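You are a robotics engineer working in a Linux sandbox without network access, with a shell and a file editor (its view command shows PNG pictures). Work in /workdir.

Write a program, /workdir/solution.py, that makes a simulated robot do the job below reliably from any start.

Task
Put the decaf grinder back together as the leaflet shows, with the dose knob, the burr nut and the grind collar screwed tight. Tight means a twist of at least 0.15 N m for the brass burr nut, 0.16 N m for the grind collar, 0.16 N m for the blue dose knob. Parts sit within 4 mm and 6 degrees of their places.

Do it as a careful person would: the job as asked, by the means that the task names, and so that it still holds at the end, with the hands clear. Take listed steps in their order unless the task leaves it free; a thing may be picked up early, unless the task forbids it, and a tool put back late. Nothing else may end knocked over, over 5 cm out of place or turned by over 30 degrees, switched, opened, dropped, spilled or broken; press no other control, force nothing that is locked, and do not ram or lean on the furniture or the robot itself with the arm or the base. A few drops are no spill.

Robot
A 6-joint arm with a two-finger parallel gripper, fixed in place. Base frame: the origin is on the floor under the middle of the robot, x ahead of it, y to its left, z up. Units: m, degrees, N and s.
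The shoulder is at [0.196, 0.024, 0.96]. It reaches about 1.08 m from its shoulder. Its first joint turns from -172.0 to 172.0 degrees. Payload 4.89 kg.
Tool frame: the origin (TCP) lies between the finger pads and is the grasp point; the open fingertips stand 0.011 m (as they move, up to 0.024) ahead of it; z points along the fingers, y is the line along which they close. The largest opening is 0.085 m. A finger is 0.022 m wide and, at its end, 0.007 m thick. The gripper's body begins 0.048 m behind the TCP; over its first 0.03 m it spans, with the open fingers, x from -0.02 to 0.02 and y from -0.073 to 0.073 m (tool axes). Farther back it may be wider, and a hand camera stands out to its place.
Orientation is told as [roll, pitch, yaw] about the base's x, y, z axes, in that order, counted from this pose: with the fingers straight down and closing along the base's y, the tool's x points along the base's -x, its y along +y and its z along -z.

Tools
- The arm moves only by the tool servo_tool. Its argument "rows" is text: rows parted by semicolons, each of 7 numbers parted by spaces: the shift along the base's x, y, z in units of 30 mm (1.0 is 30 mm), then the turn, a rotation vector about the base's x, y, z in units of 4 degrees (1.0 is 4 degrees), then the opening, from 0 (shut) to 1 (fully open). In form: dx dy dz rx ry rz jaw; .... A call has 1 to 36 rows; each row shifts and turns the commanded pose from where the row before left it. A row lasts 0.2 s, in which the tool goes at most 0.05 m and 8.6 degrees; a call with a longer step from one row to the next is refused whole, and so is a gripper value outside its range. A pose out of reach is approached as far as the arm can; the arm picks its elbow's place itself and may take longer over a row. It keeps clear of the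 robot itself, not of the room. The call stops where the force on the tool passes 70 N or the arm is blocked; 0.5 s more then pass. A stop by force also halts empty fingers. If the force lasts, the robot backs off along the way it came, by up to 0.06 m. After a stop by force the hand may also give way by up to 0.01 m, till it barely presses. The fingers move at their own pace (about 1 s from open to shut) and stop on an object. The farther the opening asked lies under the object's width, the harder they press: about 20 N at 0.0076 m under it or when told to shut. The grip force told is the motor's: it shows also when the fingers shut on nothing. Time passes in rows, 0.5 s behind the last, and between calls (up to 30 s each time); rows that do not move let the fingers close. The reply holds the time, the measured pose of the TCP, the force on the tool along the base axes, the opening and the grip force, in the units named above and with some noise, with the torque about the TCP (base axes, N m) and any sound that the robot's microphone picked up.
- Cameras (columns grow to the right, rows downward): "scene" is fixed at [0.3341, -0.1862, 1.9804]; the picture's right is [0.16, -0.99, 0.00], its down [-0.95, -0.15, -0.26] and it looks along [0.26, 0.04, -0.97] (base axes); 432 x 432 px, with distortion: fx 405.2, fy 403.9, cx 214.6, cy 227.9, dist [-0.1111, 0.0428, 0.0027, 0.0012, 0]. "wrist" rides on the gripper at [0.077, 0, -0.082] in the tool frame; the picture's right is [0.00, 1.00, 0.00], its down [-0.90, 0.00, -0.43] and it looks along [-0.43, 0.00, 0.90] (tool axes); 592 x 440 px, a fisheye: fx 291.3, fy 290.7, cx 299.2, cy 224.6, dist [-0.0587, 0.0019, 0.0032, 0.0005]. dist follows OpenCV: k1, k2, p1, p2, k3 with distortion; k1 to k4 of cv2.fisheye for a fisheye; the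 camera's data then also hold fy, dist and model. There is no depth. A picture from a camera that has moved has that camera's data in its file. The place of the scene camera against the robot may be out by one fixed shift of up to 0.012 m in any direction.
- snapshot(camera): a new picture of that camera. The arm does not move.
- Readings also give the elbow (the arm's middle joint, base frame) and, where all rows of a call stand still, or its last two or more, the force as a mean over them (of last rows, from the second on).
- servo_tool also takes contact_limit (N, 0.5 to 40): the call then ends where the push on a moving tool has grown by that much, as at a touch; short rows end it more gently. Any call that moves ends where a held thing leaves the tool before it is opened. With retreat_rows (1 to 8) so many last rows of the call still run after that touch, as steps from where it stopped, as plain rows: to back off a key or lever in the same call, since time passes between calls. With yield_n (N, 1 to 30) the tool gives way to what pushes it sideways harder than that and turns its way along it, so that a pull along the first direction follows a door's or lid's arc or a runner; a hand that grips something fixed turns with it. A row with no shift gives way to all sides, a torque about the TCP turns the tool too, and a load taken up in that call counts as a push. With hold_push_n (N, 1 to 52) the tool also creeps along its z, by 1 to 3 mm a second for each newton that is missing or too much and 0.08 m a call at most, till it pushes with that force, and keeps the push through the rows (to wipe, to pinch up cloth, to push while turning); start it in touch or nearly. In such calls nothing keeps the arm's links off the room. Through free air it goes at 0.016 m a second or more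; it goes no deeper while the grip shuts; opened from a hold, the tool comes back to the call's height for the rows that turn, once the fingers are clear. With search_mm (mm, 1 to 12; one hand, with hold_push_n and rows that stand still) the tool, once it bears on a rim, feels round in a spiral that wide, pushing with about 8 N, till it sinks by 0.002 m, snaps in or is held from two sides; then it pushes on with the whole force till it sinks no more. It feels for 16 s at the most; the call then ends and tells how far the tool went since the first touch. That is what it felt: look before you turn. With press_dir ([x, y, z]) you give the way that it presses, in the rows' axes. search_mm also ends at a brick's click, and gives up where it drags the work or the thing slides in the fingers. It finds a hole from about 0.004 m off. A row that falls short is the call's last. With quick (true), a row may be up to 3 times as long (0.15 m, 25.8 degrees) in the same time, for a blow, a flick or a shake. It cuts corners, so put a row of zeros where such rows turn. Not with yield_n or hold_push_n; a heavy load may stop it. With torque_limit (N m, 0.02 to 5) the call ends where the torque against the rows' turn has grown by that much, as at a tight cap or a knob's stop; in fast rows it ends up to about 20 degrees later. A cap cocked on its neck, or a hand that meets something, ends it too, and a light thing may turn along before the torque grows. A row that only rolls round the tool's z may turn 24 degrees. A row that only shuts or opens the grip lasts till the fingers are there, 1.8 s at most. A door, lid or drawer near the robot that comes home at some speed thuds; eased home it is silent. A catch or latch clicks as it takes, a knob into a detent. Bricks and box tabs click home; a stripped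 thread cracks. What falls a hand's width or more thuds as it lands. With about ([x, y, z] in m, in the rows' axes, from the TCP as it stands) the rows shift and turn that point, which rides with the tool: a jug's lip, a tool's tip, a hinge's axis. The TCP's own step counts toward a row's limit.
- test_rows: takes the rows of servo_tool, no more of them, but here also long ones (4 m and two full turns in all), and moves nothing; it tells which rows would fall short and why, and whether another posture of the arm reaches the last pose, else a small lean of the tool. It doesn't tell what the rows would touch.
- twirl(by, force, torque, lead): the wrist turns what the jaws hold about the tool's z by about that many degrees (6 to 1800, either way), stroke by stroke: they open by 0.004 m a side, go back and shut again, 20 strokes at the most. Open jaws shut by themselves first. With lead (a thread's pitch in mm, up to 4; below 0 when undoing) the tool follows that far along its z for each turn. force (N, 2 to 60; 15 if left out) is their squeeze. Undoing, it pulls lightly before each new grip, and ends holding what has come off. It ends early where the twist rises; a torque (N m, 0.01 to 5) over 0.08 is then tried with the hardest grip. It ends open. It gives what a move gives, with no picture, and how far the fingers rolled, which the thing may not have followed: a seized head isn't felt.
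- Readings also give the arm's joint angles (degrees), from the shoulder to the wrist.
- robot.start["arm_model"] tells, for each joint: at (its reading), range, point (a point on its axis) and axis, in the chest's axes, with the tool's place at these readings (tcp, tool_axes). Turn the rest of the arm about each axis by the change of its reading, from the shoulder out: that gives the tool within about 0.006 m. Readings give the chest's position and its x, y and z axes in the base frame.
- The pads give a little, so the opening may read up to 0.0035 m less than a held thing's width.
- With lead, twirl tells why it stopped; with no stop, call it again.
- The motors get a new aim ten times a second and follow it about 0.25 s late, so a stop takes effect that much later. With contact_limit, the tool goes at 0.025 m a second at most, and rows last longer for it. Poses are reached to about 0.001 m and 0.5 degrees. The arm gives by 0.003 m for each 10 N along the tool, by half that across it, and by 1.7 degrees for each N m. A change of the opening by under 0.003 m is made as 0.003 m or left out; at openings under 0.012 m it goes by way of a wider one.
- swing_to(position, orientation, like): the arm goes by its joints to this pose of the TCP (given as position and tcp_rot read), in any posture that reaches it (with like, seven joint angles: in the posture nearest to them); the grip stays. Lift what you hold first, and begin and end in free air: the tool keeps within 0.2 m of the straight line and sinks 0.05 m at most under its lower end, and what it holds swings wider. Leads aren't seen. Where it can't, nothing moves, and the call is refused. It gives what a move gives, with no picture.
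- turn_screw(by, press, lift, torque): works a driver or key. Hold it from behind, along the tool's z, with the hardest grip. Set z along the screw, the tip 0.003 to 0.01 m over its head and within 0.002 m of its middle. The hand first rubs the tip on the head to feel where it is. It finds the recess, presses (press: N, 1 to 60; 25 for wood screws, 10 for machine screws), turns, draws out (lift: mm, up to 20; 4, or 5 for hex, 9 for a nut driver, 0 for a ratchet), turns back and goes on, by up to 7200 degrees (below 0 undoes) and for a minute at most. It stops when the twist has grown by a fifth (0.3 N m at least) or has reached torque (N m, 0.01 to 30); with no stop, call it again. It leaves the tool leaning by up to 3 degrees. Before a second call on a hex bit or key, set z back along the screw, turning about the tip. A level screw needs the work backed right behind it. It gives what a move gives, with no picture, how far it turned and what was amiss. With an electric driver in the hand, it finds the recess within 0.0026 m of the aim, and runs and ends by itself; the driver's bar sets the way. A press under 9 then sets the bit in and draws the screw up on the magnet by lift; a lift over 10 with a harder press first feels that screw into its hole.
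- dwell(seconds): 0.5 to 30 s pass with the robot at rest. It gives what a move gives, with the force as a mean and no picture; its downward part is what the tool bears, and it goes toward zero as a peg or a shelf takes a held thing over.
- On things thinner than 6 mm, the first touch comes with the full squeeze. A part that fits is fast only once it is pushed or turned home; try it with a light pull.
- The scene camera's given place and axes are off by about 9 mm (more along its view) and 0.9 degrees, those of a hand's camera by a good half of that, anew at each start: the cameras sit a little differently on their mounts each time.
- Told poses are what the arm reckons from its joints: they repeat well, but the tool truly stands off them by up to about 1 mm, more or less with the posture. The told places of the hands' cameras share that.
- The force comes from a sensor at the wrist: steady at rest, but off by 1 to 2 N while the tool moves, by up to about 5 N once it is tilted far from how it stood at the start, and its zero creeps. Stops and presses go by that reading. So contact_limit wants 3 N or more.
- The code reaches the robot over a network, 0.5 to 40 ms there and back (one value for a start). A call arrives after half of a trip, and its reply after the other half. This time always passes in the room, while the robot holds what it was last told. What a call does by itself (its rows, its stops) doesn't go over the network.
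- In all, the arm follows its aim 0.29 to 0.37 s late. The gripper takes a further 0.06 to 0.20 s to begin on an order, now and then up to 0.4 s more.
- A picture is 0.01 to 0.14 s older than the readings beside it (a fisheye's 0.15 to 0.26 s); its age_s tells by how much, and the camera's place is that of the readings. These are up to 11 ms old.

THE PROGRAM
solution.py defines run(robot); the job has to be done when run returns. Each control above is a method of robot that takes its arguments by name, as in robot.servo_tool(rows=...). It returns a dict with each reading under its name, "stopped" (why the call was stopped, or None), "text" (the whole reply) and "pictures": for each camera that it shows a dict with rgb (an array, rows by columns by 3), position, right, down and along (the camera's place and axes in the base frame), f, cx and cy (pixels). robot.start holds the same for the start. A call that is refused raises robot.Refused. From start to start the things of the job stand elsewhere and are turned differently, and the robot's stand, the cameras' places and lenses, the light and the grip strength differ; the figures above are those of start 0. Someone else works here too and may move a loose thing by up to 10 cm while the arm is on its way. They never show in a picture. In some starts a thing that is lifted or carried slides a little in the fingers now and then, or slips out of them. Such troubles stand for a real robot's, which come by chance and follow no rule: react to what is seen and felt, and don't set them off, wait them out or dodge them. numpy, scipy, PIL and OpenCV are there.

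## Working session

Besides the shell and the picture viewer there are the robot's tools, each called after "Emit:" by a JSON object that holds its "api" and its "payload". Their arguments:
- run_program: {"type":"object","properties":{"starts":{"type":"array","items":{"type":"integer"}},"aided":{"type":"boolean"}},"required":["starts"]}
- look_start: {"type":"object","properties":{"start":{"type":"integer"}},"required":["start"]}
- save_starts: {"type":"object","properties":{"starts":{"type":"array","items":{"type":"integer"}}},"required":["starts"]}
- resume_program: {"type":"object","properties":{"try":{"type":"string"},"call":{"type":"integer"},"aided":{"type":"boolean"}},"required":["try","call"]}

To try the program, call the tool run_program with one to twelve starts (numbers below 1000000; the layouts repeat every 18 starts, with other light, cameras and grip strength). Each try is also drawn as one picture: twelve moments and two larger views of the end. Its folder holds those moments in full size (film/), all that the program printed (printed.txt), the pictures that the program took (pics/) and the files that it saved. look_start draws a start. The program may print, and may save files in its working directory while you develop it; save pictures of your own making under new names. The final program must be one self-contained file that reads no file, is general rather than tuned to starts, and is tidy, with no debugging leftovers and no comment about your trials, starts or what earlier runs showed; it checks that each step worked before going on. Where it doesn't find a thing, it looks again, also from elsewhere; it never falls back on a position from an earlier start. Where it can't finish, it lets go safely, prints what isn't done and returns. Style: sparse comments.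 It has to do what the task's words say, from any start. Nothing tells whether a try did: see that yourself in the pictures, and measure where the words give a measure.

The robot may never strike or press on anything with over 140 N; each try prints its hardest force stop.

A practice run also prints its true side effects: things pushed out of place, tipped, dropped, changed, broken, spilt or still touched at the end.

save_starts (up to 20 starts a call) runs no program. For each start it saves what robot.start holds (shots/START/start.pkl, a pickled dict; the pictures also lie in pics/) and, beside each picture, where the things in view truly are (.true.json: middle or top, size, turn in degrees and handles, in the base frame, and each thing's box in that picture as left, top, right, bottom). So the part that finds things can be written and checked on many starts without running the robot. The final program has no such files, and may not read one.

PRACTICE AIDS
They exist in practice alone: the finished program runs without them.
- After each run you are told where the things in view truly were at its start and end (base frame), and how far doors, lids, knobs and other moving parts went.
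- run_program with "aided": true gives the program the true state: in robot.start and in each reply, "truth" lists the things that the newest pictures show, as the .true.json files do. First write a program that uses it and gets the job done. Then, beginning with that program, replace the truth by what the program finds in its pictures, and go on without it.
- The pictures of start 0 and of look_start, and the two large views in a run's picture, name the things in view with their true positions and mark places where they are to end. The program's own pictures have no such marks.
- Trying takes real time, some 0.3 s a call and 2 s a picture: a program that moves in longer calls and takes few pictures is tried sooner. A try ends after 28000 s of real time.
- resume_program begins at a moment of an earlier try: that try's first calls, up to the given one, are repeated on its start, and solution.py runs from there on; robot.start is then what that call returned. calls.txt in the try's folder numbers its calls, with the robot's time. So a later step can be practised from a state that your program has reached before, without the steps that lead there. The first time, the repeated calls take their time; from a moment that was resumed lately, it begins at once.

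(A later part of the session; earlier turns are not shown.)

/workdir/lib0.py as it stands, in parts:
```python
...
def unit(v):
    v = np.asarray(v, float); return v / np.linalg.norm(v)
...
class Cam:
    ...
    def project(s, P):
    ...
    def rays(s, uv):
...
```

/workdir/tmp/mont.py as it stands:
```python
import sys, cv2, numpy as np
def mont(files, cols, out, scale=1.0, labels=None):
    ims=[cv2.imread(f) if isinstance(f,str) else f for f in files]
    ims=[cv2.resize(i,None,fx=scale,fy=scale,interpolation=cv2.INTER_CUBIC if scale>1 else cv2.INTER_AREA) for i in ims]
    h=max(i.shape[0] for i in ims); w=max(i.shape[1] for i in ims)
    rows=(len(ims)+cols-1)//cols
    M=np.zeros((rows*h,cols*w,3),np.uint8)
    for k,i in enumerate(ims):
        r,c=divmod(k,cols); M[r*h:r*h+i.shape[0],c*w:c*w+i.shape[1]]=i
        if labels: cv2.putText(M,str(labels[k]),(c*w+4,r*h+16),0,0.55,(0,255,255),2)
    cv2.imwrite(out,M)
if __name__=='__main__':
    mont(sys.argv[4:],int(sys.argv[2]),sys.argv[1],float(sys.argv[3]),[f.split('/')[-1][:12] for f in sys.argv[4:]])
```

```bash
cd /workdir && head -22 runs/004_start0/printed.txt; python3 - <<'E'
import sys; sys.path.insert(0,'tmp')
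from mont import mont
from lib0 import *
L=pickle.load(open('runs/004_start0/log.pkl','rb'))
ims=[]
for r in L:
    im=r['pictures']['wrist']['rgb'][::-1,::-1,::-1].astype(float)
    ims.append((255*(im/255)**0.75).astype(np.uint8))
mont([i[40:400,110:480] for i in ims[:6]],3,'tmp/a.png',1.7)
mont([i[40:400,110:480] for i in ims[6:12]],3,'tmp/b.png',1.7)
mont([i[40:400,60:530] for i in ims[12:15]],2,'tmp/c.png',2.0)
print(L[0]['text']); print(L[0].keys()); print(L[5]['truth'])
E
```

```text
0 grinder [ 0.638 -0.095  1.059] [0.6374, -0.0959, 1.0587] [0.0, 0.0, 0.0] None
1 grinder [ 0.664 -0.14   1.059] [0.6645, -0.1403, 1.0593] [0.2, 0.0, 59.7] None
2 grinder [ 0.716 -0.14   1.059] [0.7166, -0.1397, 1.059] [-0.3, 0.0, 119.9] None
3 grinder [ 0.664 -0.05   1.059] [0.6633, -0.0497, 1.0586] [-0.1, -0.2, -60.2] None
4 grinder [ 0.716 -0.05   1.059] [0.7159, -0.0506, 1.0594] [-0.1, 0.0, -120.1] None
5 tower [ 0.746 -0.093  0.981] [0.7452, -0.0941, 0.9805] [0.0, 0.2, -0.1] None
6 tower [ 0.746 -0.093  0.981] [0.7452, -0.0934, 0.98] [-0.2, 0.1, 89.8] None
7 tower [ 0.746 -0.093  0.981] [0.7457, -0.0936, 0.9803] [0.0, -0.1, -90.1] None
8 tower [ 0.746 -0.093  0.981] [0.7455, -0.0937, 0.9803] [-0.1, -0.1, -150.1] None
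9 doser [ 0.598 -0.097  0.92 ] [0.5963, -0.0971, 0.9199] [0.2, -0.1, -0.4] None
10 doser [ 0.602 -0.102  0.92 ] [0.6014, -0.1017, 0.9196] [0.1, 0.1, 79.7] None
11 doser [ 0.602 -0.092  0.92 ] [0.601, -0.0935, 0.9199] [0.0, 0.0, -80.3] None
12 front [ 0.513 -0.097  0.915] [0.5119, -0.0979, 0.9149] [0.2, -30.1, -0.7] None
13 side [ 0.614 -0.222  0.945] [0.6129, -0.2232, 0.9451] [0.0, -35.0, 69.6] None
14 side [0.614 0.028 0.945] [0.6134, 0.0274, 0.9456] [0.3, -35.1, -70.4] None
15 grounds pan [ 0.507 -0.411  0.823] [0.5053, -0.4126, 0.8231] [-0.1, 0.0, -0.4] None
16 grounds pan [ 0.438 -0.411  0.838] [0.4368, -0.4129, 0.8387] [0.2, -30.0, -0.6] None
17 dosing star [ 0.618 -0.283  0.823] [0.6171, -0.2845, 0.8232] [0.2, 0.0, -0.7] None
18 dosing star [ 0.549 -0.283  0.838] [0.5484, -0.2846, 0.8388] [0.6, -30.1, -0.9] None
19 green sweeper [ 0.501 -0.237  0.812] [0.5, -0.239, 0.8121] [-0.1, -0.2, -0.7] None
20 green sweeper [ 0.435 -0.237  0.83 ] [0.4345, -0.2385, 0.8297] [0.2, -29.9, -0.7] None
21 clear doser ring [ 0.611 -0.423  0.864] [0.6104, -0.4245, 0.8634] [0.0, 0.0, -0.5] None
taken
dict_keys(['stopped', 'text', 'taken', 'truth', 'pictures', 'tag'])
[{'name': 'grounds pan', 'centre': [0.502, -0.411, 0.753], 'size': [0.09, 0.114, 0.026], 'yaw': -2.0, 'tilt': 0, 'foot_top_z': [0.74, 0.766]}, {'name': 'dosing star', 'centre': [0.613, -0.283, 0.753], 'size': [0.076, 0.068, 0.026], 'yaw': -106.0, 'tilt': 0, 'foot_top_z': [0.74, 0.766]}, {'name': 'green sweeper', 'centre': [0.493, -0.237, 0.748], 'size': [0.072, 0.022, 0.016], 'yaw': 130.0, 'tilt': 0, 'foot_top_z': [0.74, 0.756]}, {'name': 'clear doser ring', 'centre': [0.617, -0.423, 0.771], 'size': [0.094, 0.094, 0.062], 'yaw': -84.0, 'tilt': 0, 'foot_top_z': [0.74, 0.802]}, {'name': 'silver doser lid', 'centre': [0.519,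 -0.56, 0.755], 'size': [0.098, 0.098, 0.03], 'yaw': -52.0, 'tilt': 0, 'foot_top_z': [0.74, 0.769]}, {'name': 'lower burr', 'centre': [0.658, 0.08, 0.753], 'size': [0.064, 0.064, 0.026], 'yaw': -67.0, 'tilt': 0, 'foot_top_z': [0.74, 0.766]}, {'name': 'small spring', 'centre': [0.577, 0.085, 0.746], 'size': [0.012, 0.012, 0.016], 'yaw': 107.0, 'tilt': 90, 'foot_top_z': [0.738, 0.753]}, {'name': 'small spring', 'centre': [0.515, 0.294, 0.748], 'size': [0.012, 0.012, 0.016], 'yaw': 17.0, 'tilt': 0, 'foot_top_z': [0.74, 0.756]}, {'name': 'small spring', 'centre': [0.497, -0.157, 0.748], 'size': [0.012, 0.012, 0.016], 'yaw': -98.0, 'tilt': 0, 'foot_top_z': [0.74, 0.756]}, {'name': 'upper burr carrier', 'centre': [0.778, 0.064, 0.767], 'size': [0.092, 0.084, 0.054], 'yaw': 78.0, 'tilt': 0, 'foot_top_z': [0.74, 0.794]}, {'name': 'red stop pin', 'centre': [0.47, 0.085, 0.763], 'size': [0.014, 0.014, 0.046], 'yaw': -45.0, 'tilt': 0, 'foot_top_z': [0.74, 0.786]}, {'name': 'bean hopper', 'centre': [0.856, -0.269, 0.79], 'size': [0.11, 0.11, 0.1], 'yaw': 113.0, 'tilt': 0, 'foot_top_z': [0.74, 0.84]}, {'name': 'finger guard', 'centre': [0.673, -0.526, 0.77], 'size': [0.04, 0.04, 0.061], 'yaw': 46.0, 'tilt': 0, 'foot_top_z': [0.74, 0.801]}, {'name': 'black hopper lid', 'centre': [0.823, -0.445, 0.755], 'size': [0.114, 0.114, 0.03], 'yaw': -113.0, 'tilt': 0, 'foot_top_z': [0.74, 0.769]}, {'name': 'blue dose knob', 'centre': [0.6, 0.29, 0.747], 'size': [0.025, 0.025, 0.013], 'yaw': -34.0, 'tilt': 0, 'foot_top_z': [0.74, 0.753]}, {'name': 'brass burr nut', 'centre': [0.708, 0.332, 0.747], 'size': [0.021, 0.021, 0.013], 'yaw': -49.0, 'tilt': 0, 'foot_top_z': [0.74, 0.753]}]
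```

View /workdir/tmp/a.png

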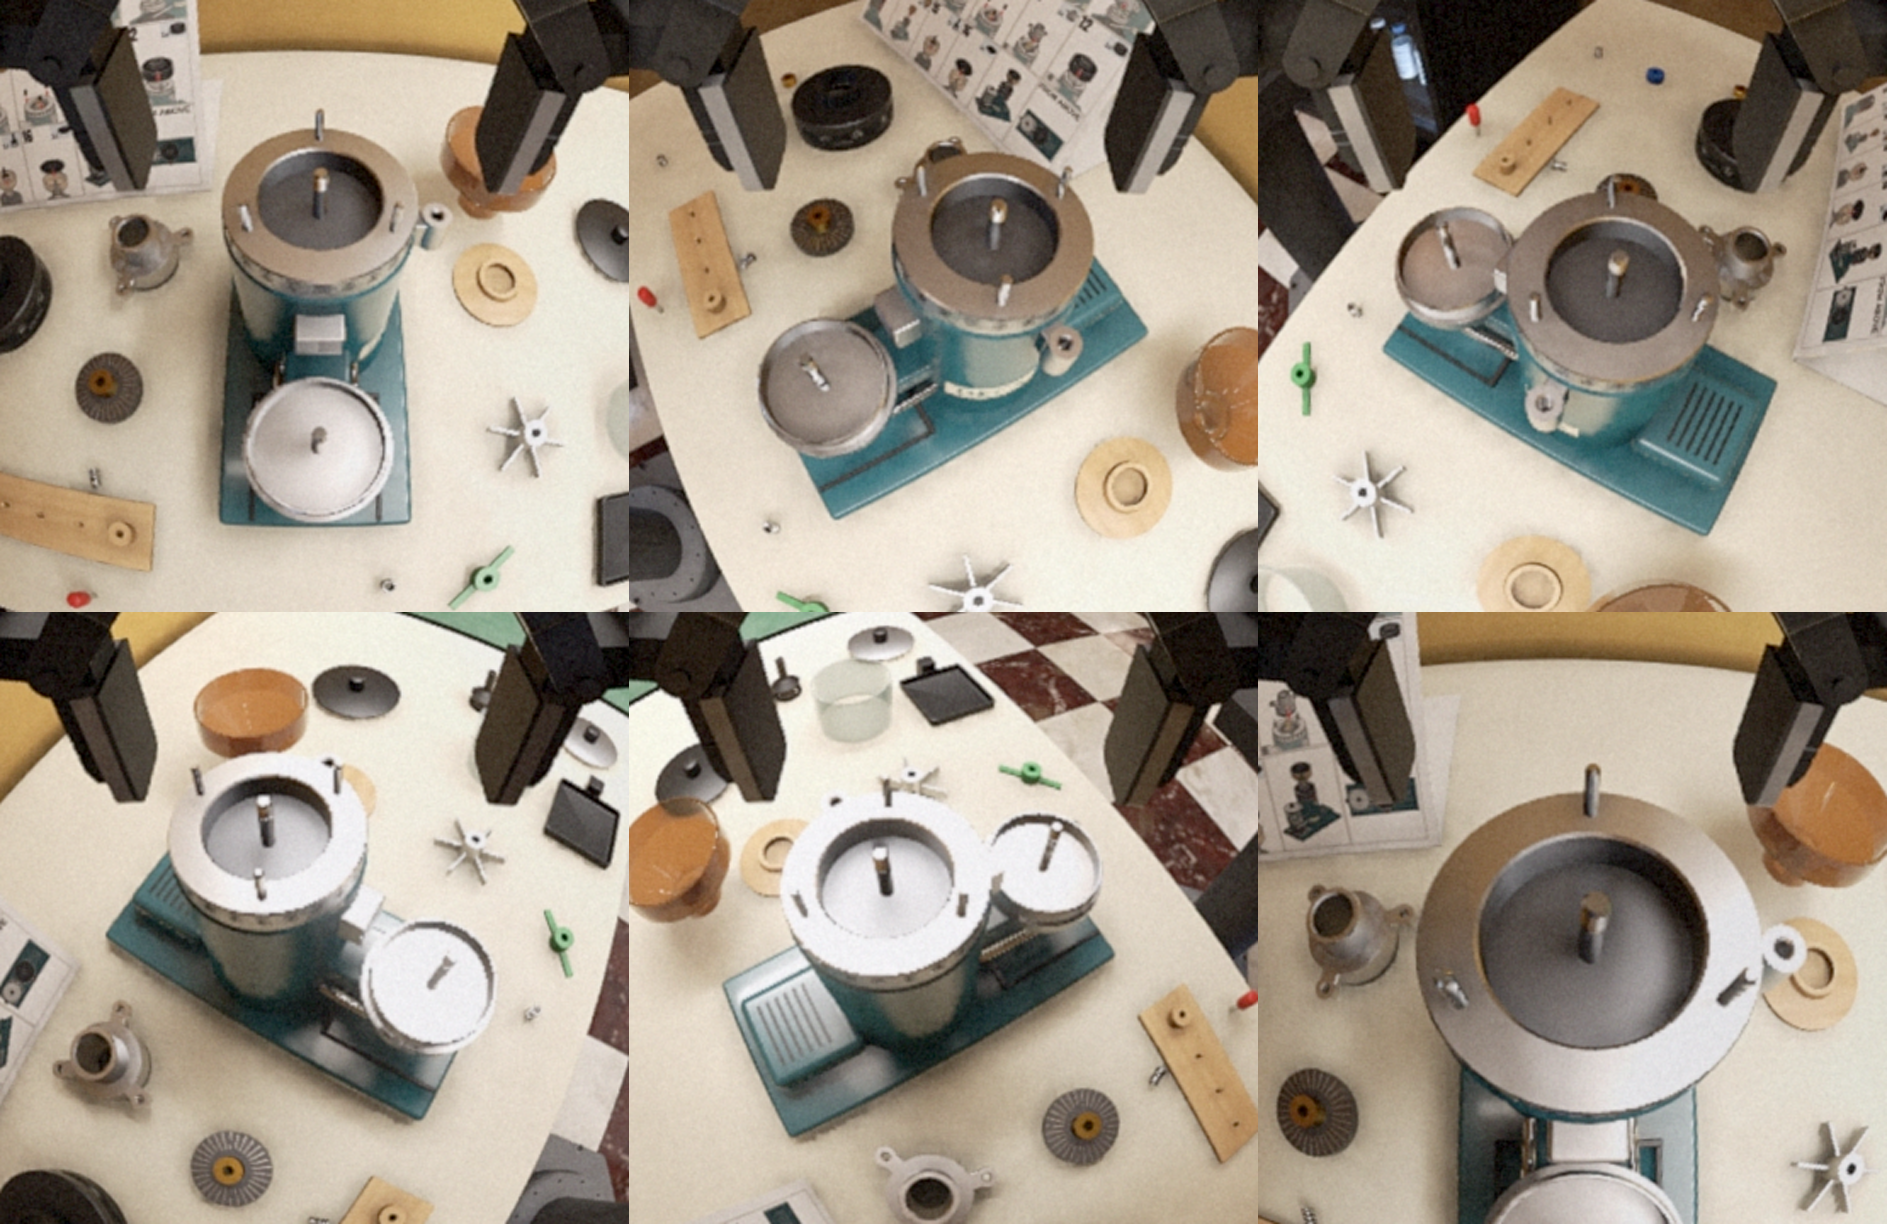

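View /workdir/tmp/b.png

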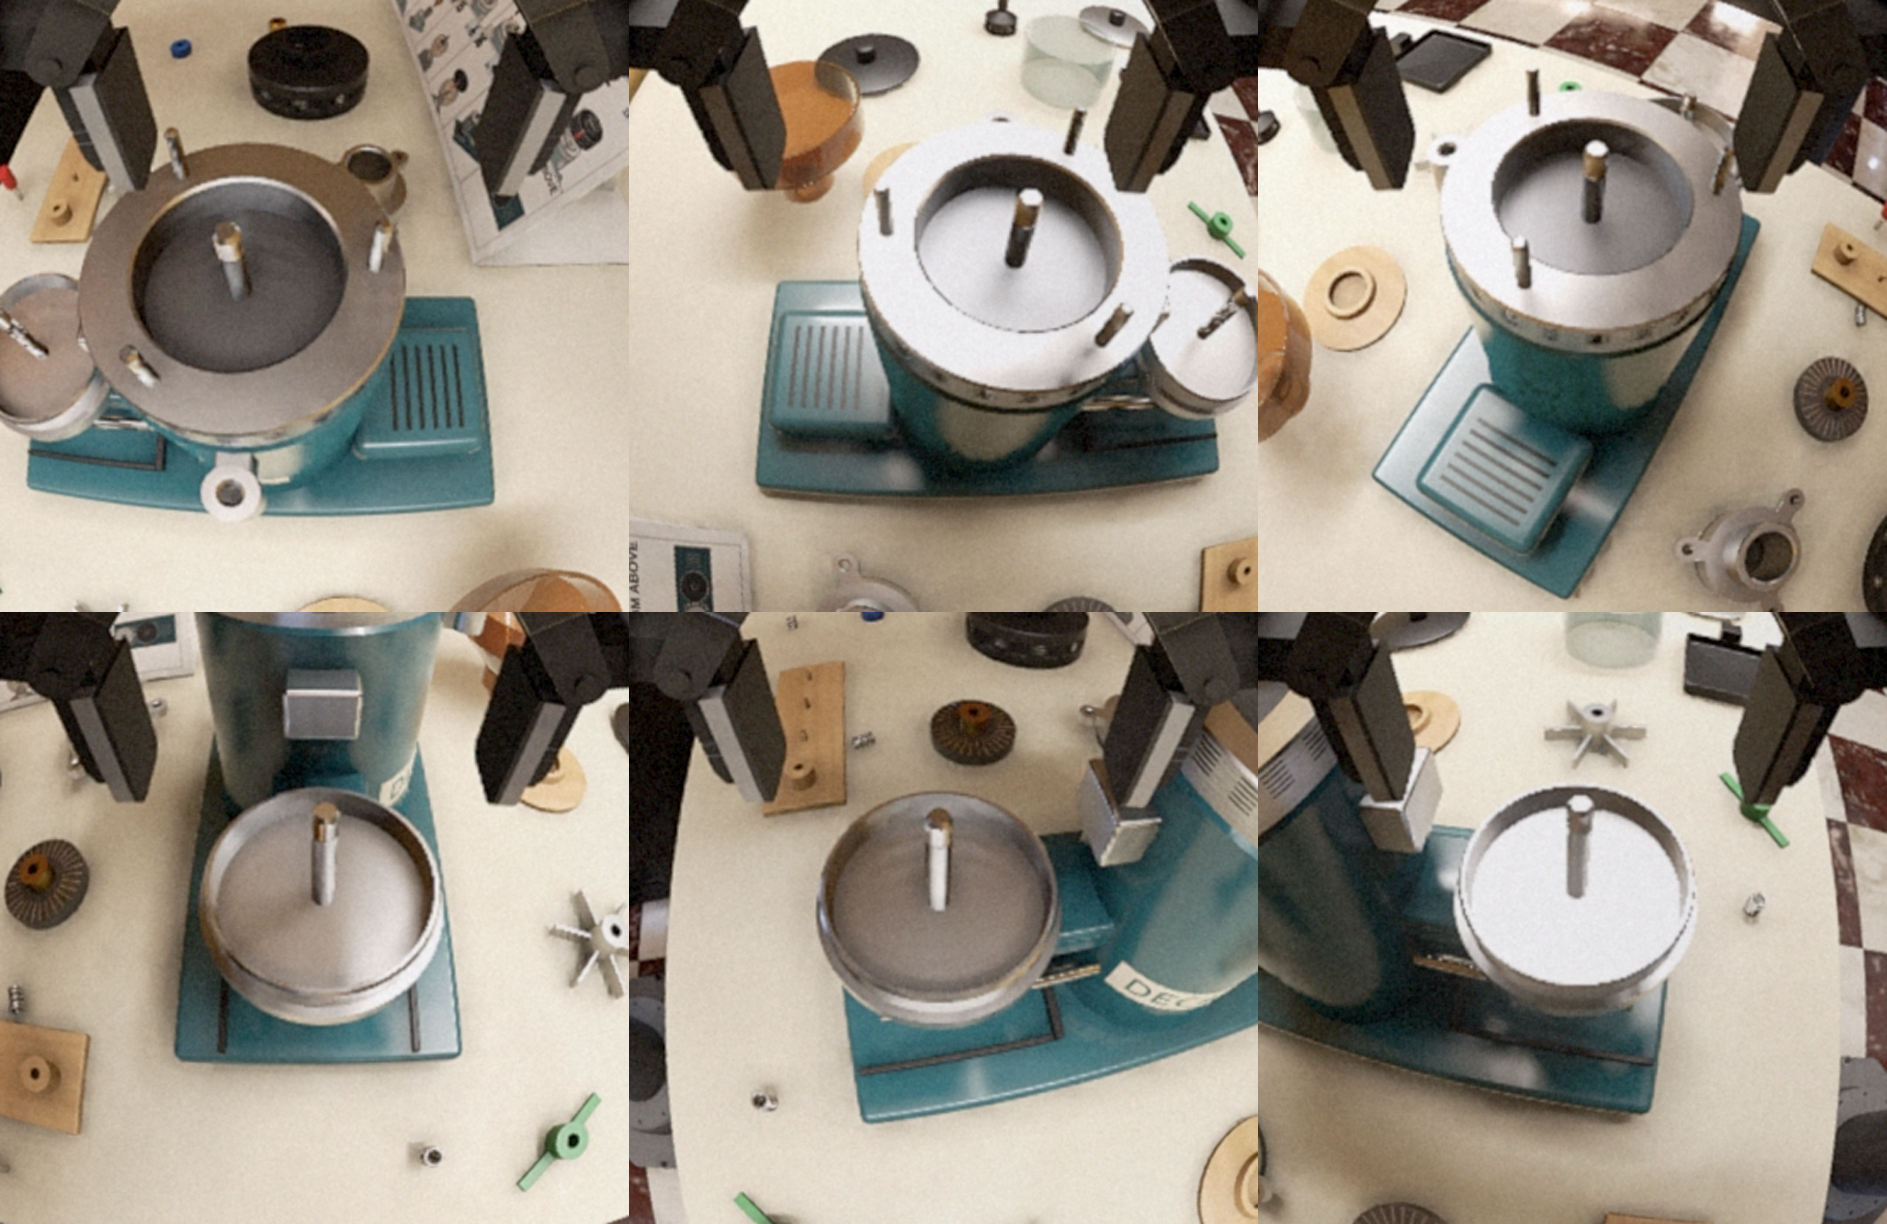

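View /workdir/tmp/c.png

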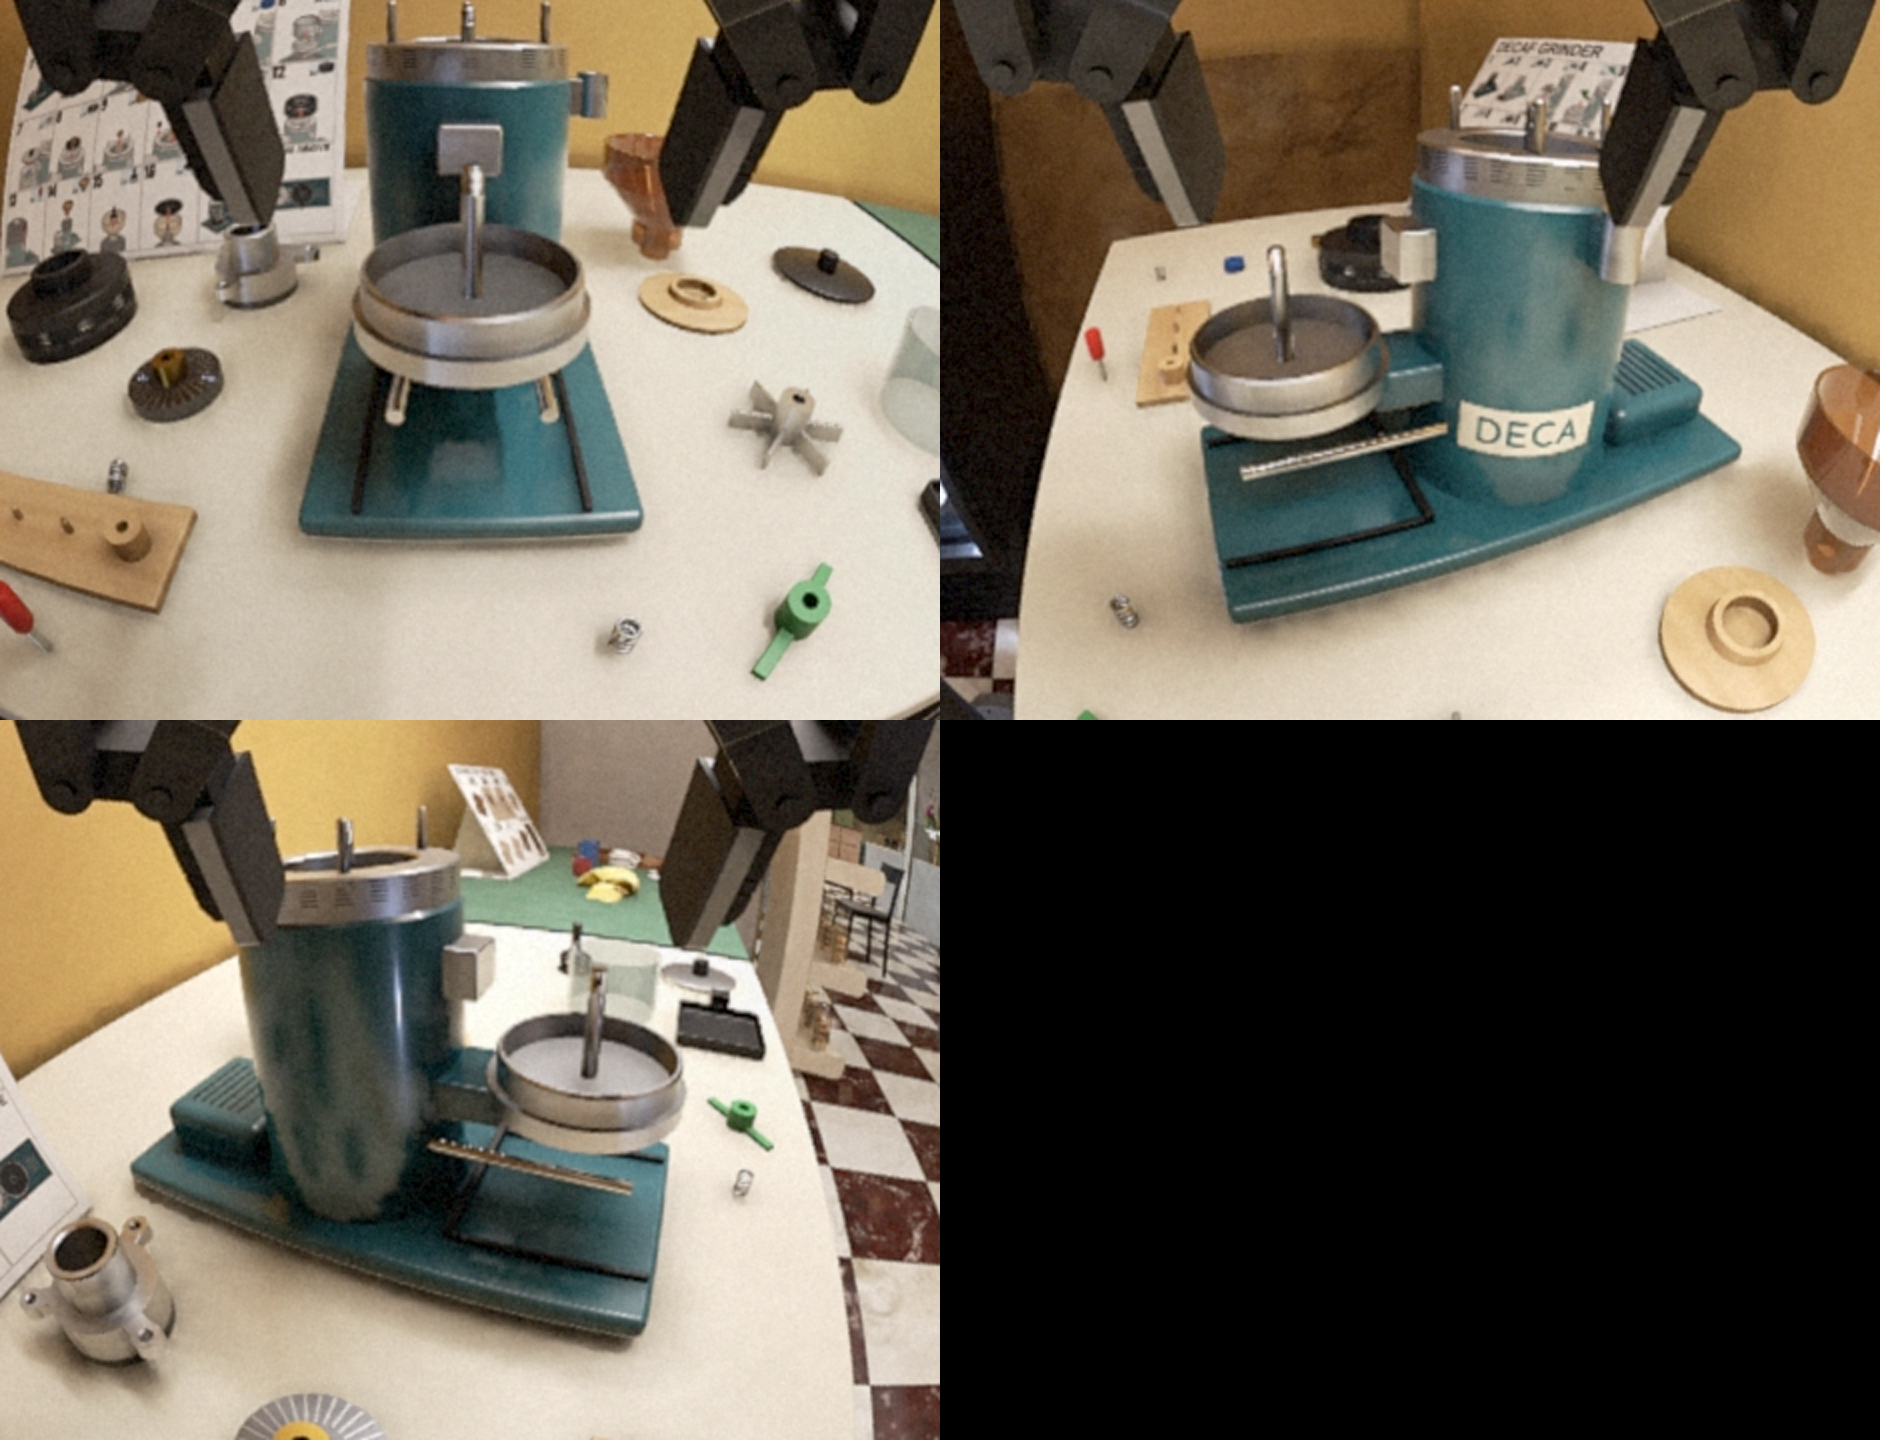

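```bash
cd /workdir && python3 - <<'E'
import sys; sys.path.insert(0,'tmp')
from mont import mont
from lib0 import *
L=pickle.load(open('runs/004_start0/log.pkl','rb'))
T={t['name']:t for t in L[5]['truth']}
T['lying'] = dict(centre=[0.577, 0.085, 0.746], size=[0.016, 0, 0.012])
T['spring'] = dict(centre=[0.515, 0.294, 0.748], size=[0, 0, 0.016])
T['grind collar']=dict(centre=[0.744,0.222,0.769],size=[.118,.118,.058])
ims=[];lab=[]
for r in L[15:]:
    c=Cam(r['pictures']['wrist']); t=T[r['tag']]
    u,v=c.project(t['centre']); s=int(max(t['size'])*0.7/np.linalg.norm(c.pos-t['centre'])*291)+8
    im=c.rgb[int(v)-s:int(v)+s,int(u)-s:int(u)+s][::-1,::-1,::-1].astype(float)
    ims.append(cv2.resize((255*(im/255)**0.65).astype(np.uint8),(400,400),interpolation=cv2.INTER_CUBIC)); lab.append(r['tag'])
mont(ims[:16],4,'tmp/a.png',1,lab)
mont(ims[16:],4,'tmp/b.png',1,lab[16:])
E
```

```text
(no output)
```

View /workdir/tmp/a.png

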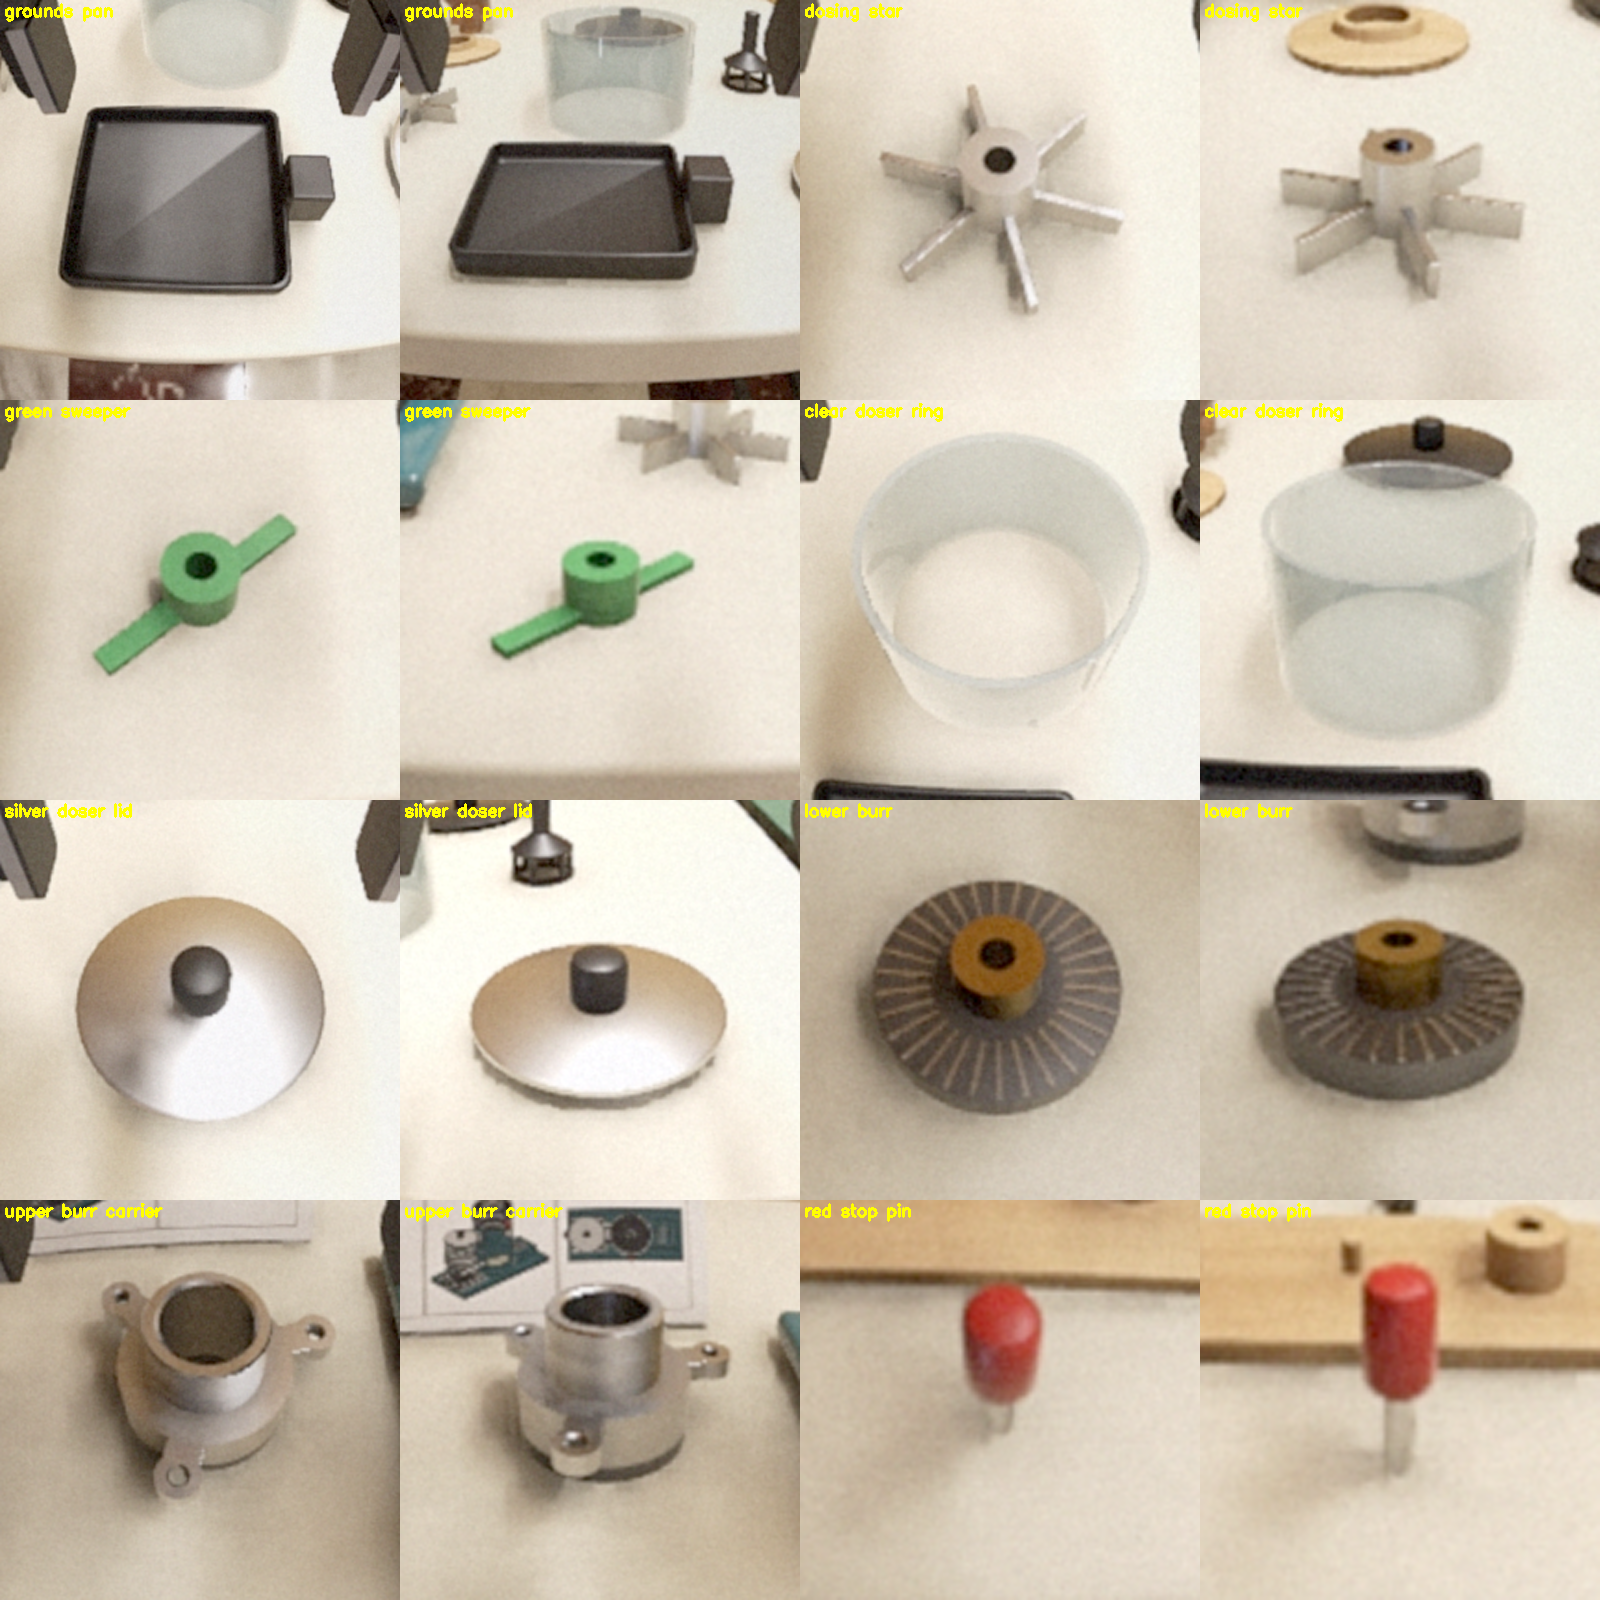

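View /workdir/tmp/b.png

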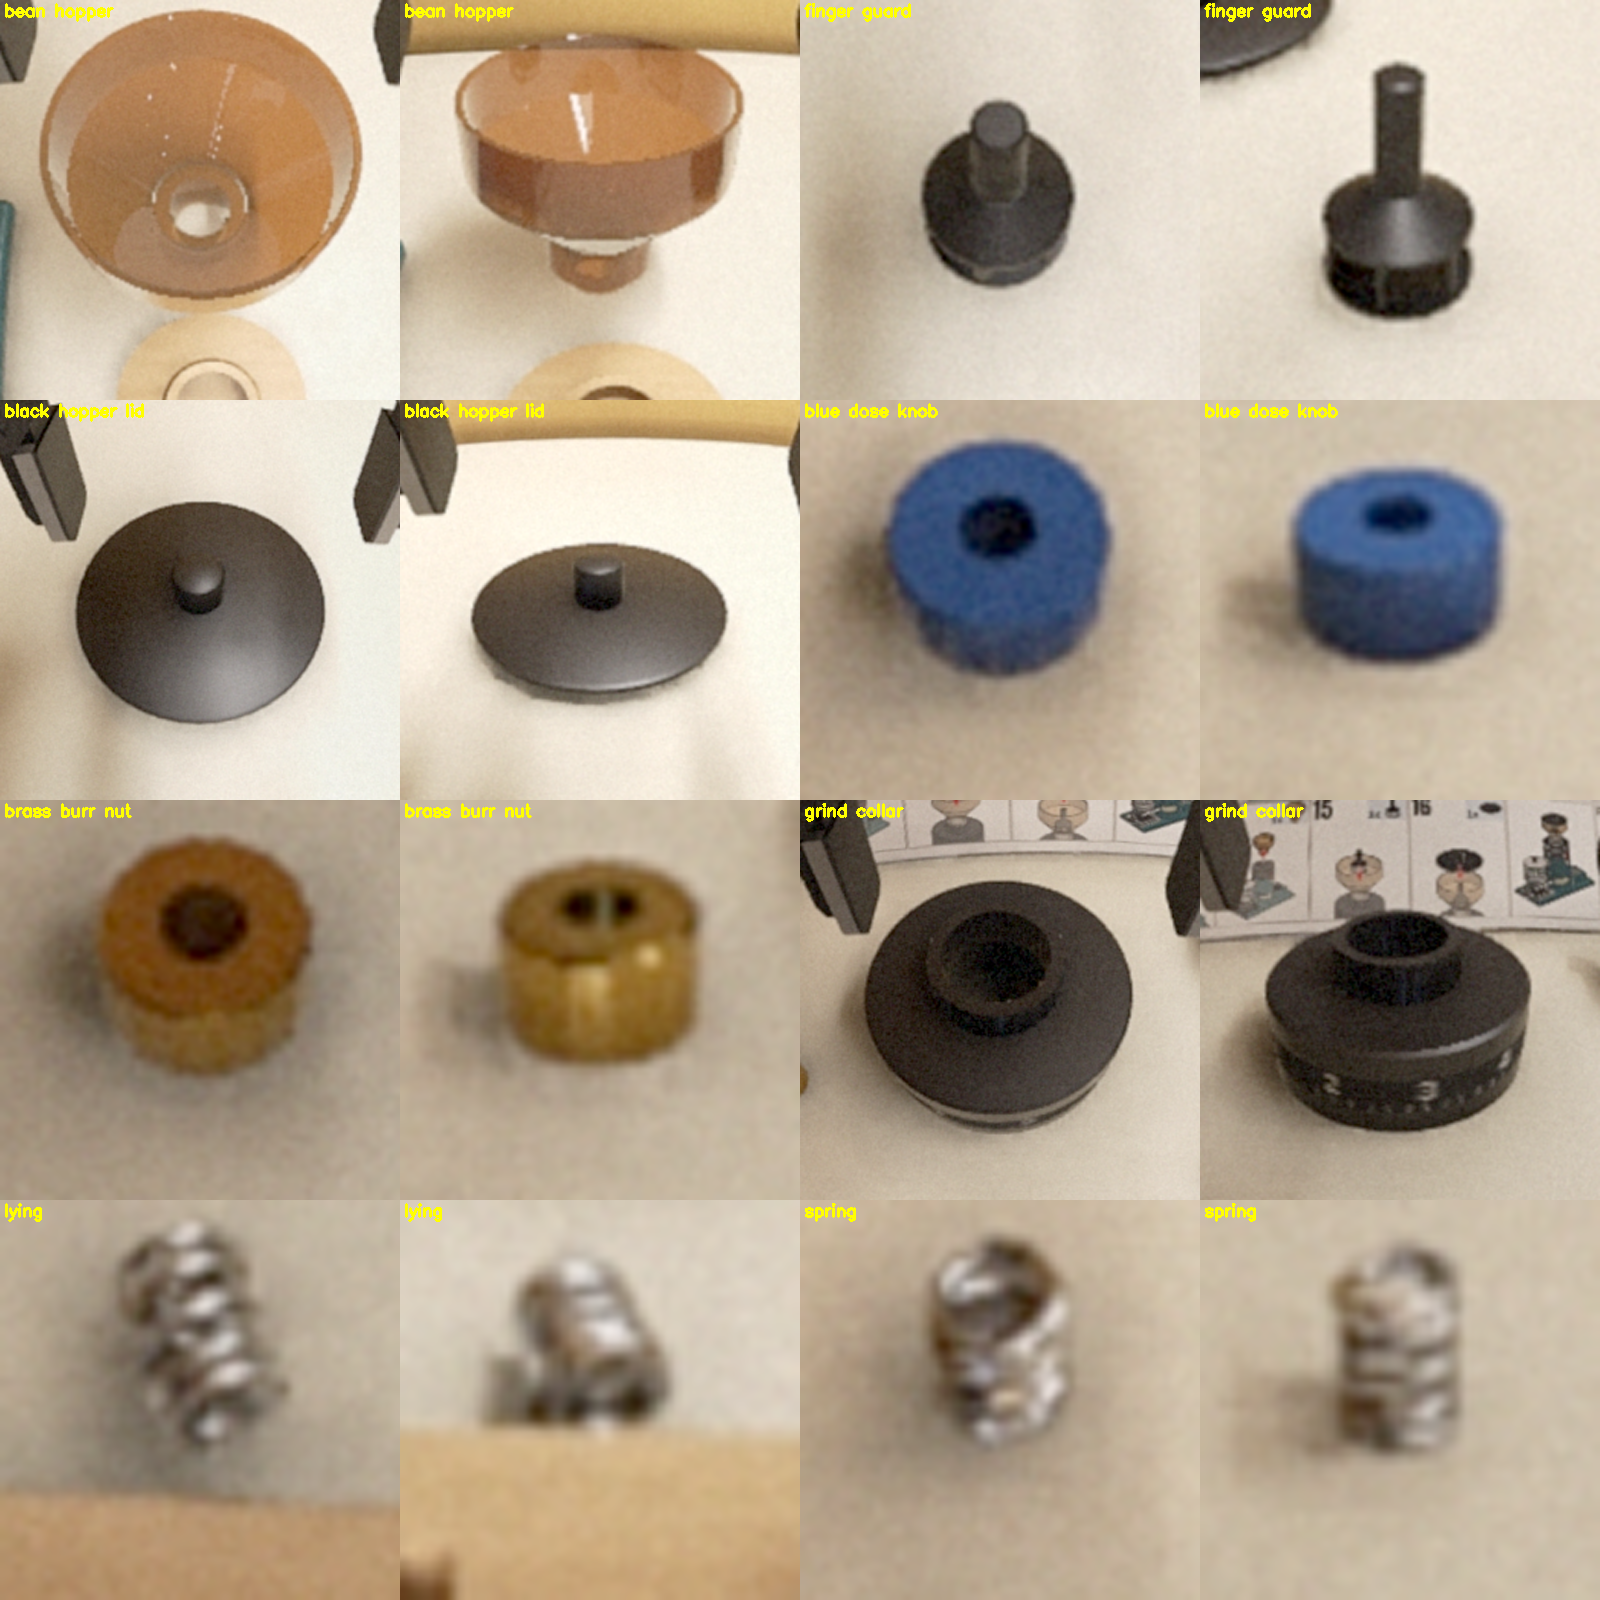

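```bash
cd /workdir
cat > tmp/ba.py <<'E'
import sys; sys.path.insert(0,'.')
from lib0 import *
from scipy.optimize import least_squares
from scipy.sparse import lil_matrix
L=pickle.load(open('runs/004_start0/log.pkl','rb'))
cams=[Cam(r['pictures']['wrist']) for r in L]
sift=cv2.SIFT_create(contrastThreshold=0.015)
# finger mask
med=np.median(np.array([c.rgb.max(2) for c in cams]),0); mx=np.percentile(np.array([c.rgb.max(2) for c in cams]),85,axis=0)
mask=cv2.erode((mx>150).astype(np.uint8),np.ones((9,9)))
F=[]
for c in cams:
    g=cv2.cvtColor(c.rgb,cv2.COLOR_RGB2GRAY)
    g=(255*(g/255.)**0.7).astype(np.uint8)
    k,d=sift.detectAndCompute(g,mask)
    F.append((np.array([p.pt for p in k])-0.25,d,np.array([p.size for p in k])))
bf=cv2.BFMatcher()
M=[]
for i in range(len(cams)):
    for j in range(i):
        if np.linalg.norm(cams[i].pos-cams[j].pos)>0.35 or np.linalg.norm(cams[i].pos-cams[j].pos)<0.04: continue
        m=[a for a,b in bf.knnMatch(F[i][1],F[j][1],k=2) if a.distance<0.7*b.distance and F[i][2][a.queryIdx]<8]
        for a in m: M.append((i,j,*F[i][0][a.queryIdx],*F[j][0][a.trainIdx]))
M=np.array(M); print(len(M))
I=M[:,0].astype(int);J=M[:,1].astype(int)
P=np.array([c.pos for c in cams]);R=np.array([c.R for c in cams])
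import copy
def res(x):
    c=copy.copy(cams[0]); c.R=np.eye(3); c.f=c.f*(1+x[6]); c.c=c.c+x[7:9]
    dR=Rot.from_rotvec(x[3:6]).as_matrix()
    Rk=R@dR; Pk=P+R@x[:3]
    a=np.einsum('nij,nj->ni',Rk[I],c.rays(M[:,2:4])); b=np.einsum('nij,nj->ni',Rk[J],c.rays(M[:,4:6]))
    t=Pk[J]-Pk[I]; t/=np.linalg.norm(t,axis=1,keepdims=True)
    na=np.cross(t,a); nb=np.cross(t,b)
    return 291*np.sum(na*b,1)/np.sqrt(np.sum(na**2,1)+np.sum(nb**2,1)+1e-9)
for n in (6,9):
    f=lambda y:res(np.r_[y,np.zeros(9-n)])
    s=least_squares(f,np.zeros(n),loss='cauchy',f_scale=3,x_scale=np.r_[[.001]*3,[.003]*3,.003,1,1][:n])
    s=least_squares(f,s.x,loss='cauchy',f_scale=0.5,x_scale=np.r_[[.001]*3,[.003]*3,.003,1,1][:n])
    r=f(s.x); print(np.round(s.x[:3]*1000,2),np.round(np.degrees(s.x[3:6]),3),s.x[6:],np.median(abs(r)),np.median(abs(f(s.x*0))),(abs(r)<1).mean())
    if n==6: np.save('tmp/cal0.npy',s.x)
E
python3 tmp/ba.py
```

```text
13366
[ 1.44 -5.4  -3.37] [-0.645 -0.259 -0.313] [] 3.7008053633815265 3.8910730481424585 0.44239114170282806
[ 1.4  -5.48 -3.74] [-0.66  -0.25  -0.314] [0.00109322 0.01755963 0.05428126] 3.7099558968911905 3.8910730481424585 0.4427652251982643
```

```bash
cd /workdir && cat > tmp/meas.py <<'E'
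import sys; sys.path.insert(0,'.'); sys.path.insert(0,'tmp')
from lib0 import *
from mont import mont
from scipy.optimize import least_squares
from scipy.ndimage import map_coordinates
L=pickle.load(open('runs/004_start0/log.pkl','rb'))
cal=np.load('tmp/cal0.npy')
cams=[Cam(r['pictures']['wrist']) for r in L]
for c in cams:
    c.pos=c.pos+c.R@cal[:3]; c.R=c.R@Rot.from_rotvec(cal[3:6]).as_matrix()
    c.im=cv2.GaussianBlur(np.sqrt(c.rgb.astype(np.float32)/255),(0,0),0.7)
def plane_img(c,O,ex,ey,w,h,res,gamma=0.7):
    X,Y=np.meshgrid(np.arange(-w,w,res),np.arange(h,-h,-res))
    uv=c.project(np.array(O)+X[...,None]*np.array(ex)+Y[...,None]*np.array(ey)).astype(np.float32)
    im=cv2.remap(c.rgb,uv[...,0],uv[...,1],cv2.INTER_CUBIC)[...,::-1]
    return (255*(im/255.)**gamma).astype(np.uint8)
def grid(im,w,h,res,step=0.01,x0=0,y0=0):
    o=im.copy()
    for x in np.arange(np.ceil((x0-w)/step)*step,x0+w,step):
        u=int(round((x-x0+w)/res)); cv2.line(o,(u,0),(u,o.shape[0]),(0,0,255),1); cv2.putText(im,'%d'%round(x*1000),(u+1,im.shape[0]-3),0,0.35,(255,0,0),1)
    for y in np.arange(np.ceil((y0-h)/step)*step,y0+h,step):
        v=int(round((h-(y-y0))/res)); cv2.line(o,(0,v),(o.shape[1],v),(0,0,255),1); cv2.putText(im,'%d'%round(y*1000),(1,v-1),0,0.35,(255,0,0),1)
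    return cv2.addWeighted(im,0.75,o,0.25,0)
def edge_hits(c,P,T,n):
    uv=c.project(P); t=c.project(P+T*1e-4)-uv; t/=np.linalg.norm(t,axis=1,keepdims=True); N=np.c_[t[:,1],-t[:,0]]
    s=np.arange(-n-.5,n+.51,0.25)
    g=0
    pr=0
    for o in(-1,0,1):
        q=(uv+o*t)[:,None]+s[None,:,None]*N[:,None]
        pr=pr+cv2.remap(c.im,q[...,0].astype(np.float32),q[...,1].astype(np.float32),cv2.INTER_CUBIC)
    g=np.linalg.norm(pr[:,4:]-pr[:,:-4],axis=2)/3
    k=g.argmax(1); ok=(k>0)&(k<g.shape[1]-1)&(g.max(1)>0.02)
    return uv+s[2:-2][k][:,None]*N,N,ok
def fit_circle(views,x0,free=(0,1,2,3),ns=(6,4,2.5,1.5),arc=None):
    x=np.array(x0,float); a=np.linspace(0,2*np.pi,90,endpoint=False); E=np.c_[np.cos(a),np.sin(a),0*a]; T=np.c_[-np.sin(a),np.cos(a),0*a]
    for n in ns:
        H=[]
        for v in views:
            h,N,ok=edge_hits(cams[v],x[:3]+x[3]*E,T,n)
            if arc is not None:
                d=unit((cams[v].pos-x[:3])*[1,1,0]); ok&=(E@d*arc[0]>arc[1])
            H.append((h,N,ok))
        def f(y):
            z=x.copy(); z[list(free)]=y
            return np.concatenate([np.sum((cams[v].project(z[:3]+z[3]*E)-h)*N,1)[ok] for v,(h,N,ok) in zip(views,H)])
        s=least_squares(f,x[list(free)],loss='cauchy',f_scale=0.4,x_scale=1e-3); x[list(free)]=s.x
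    return np.round(x*1000,2),round(float(np.median(abs(s.fun))),2),len(s.fun)
def side(v,O,w,h,res=0.00025):
    c=cams[v]; d=unit((np.array(O)-c.pos)*[1,1,0]); ex=np.array([d[1],-d[0],0])
    return grid(plane_img(c,O,ex,[0,0,1],w,h,res),w,h,res,0.01,0,O[2]-0.74)
def top(v,O,w,h,res=0.00025):
    return grid(plane_img(cams[v],O,[1,0,0],[0,1,0],w,h,res),w,h,res,0.01)
E
python3 - <<'E'
exec(open('tmp/meas.py').read())
mont([top(v,[0.735,-0.093,0.92],0.08,0.08,0.0004) for v in (5,6,7,8)]+[top(v,[0.603,-0.097,0.84],0.08,0.08,0.0004) for v in (9,10,11,1)],4,'tmp/a.png')
E
```

```text
(no output)
```

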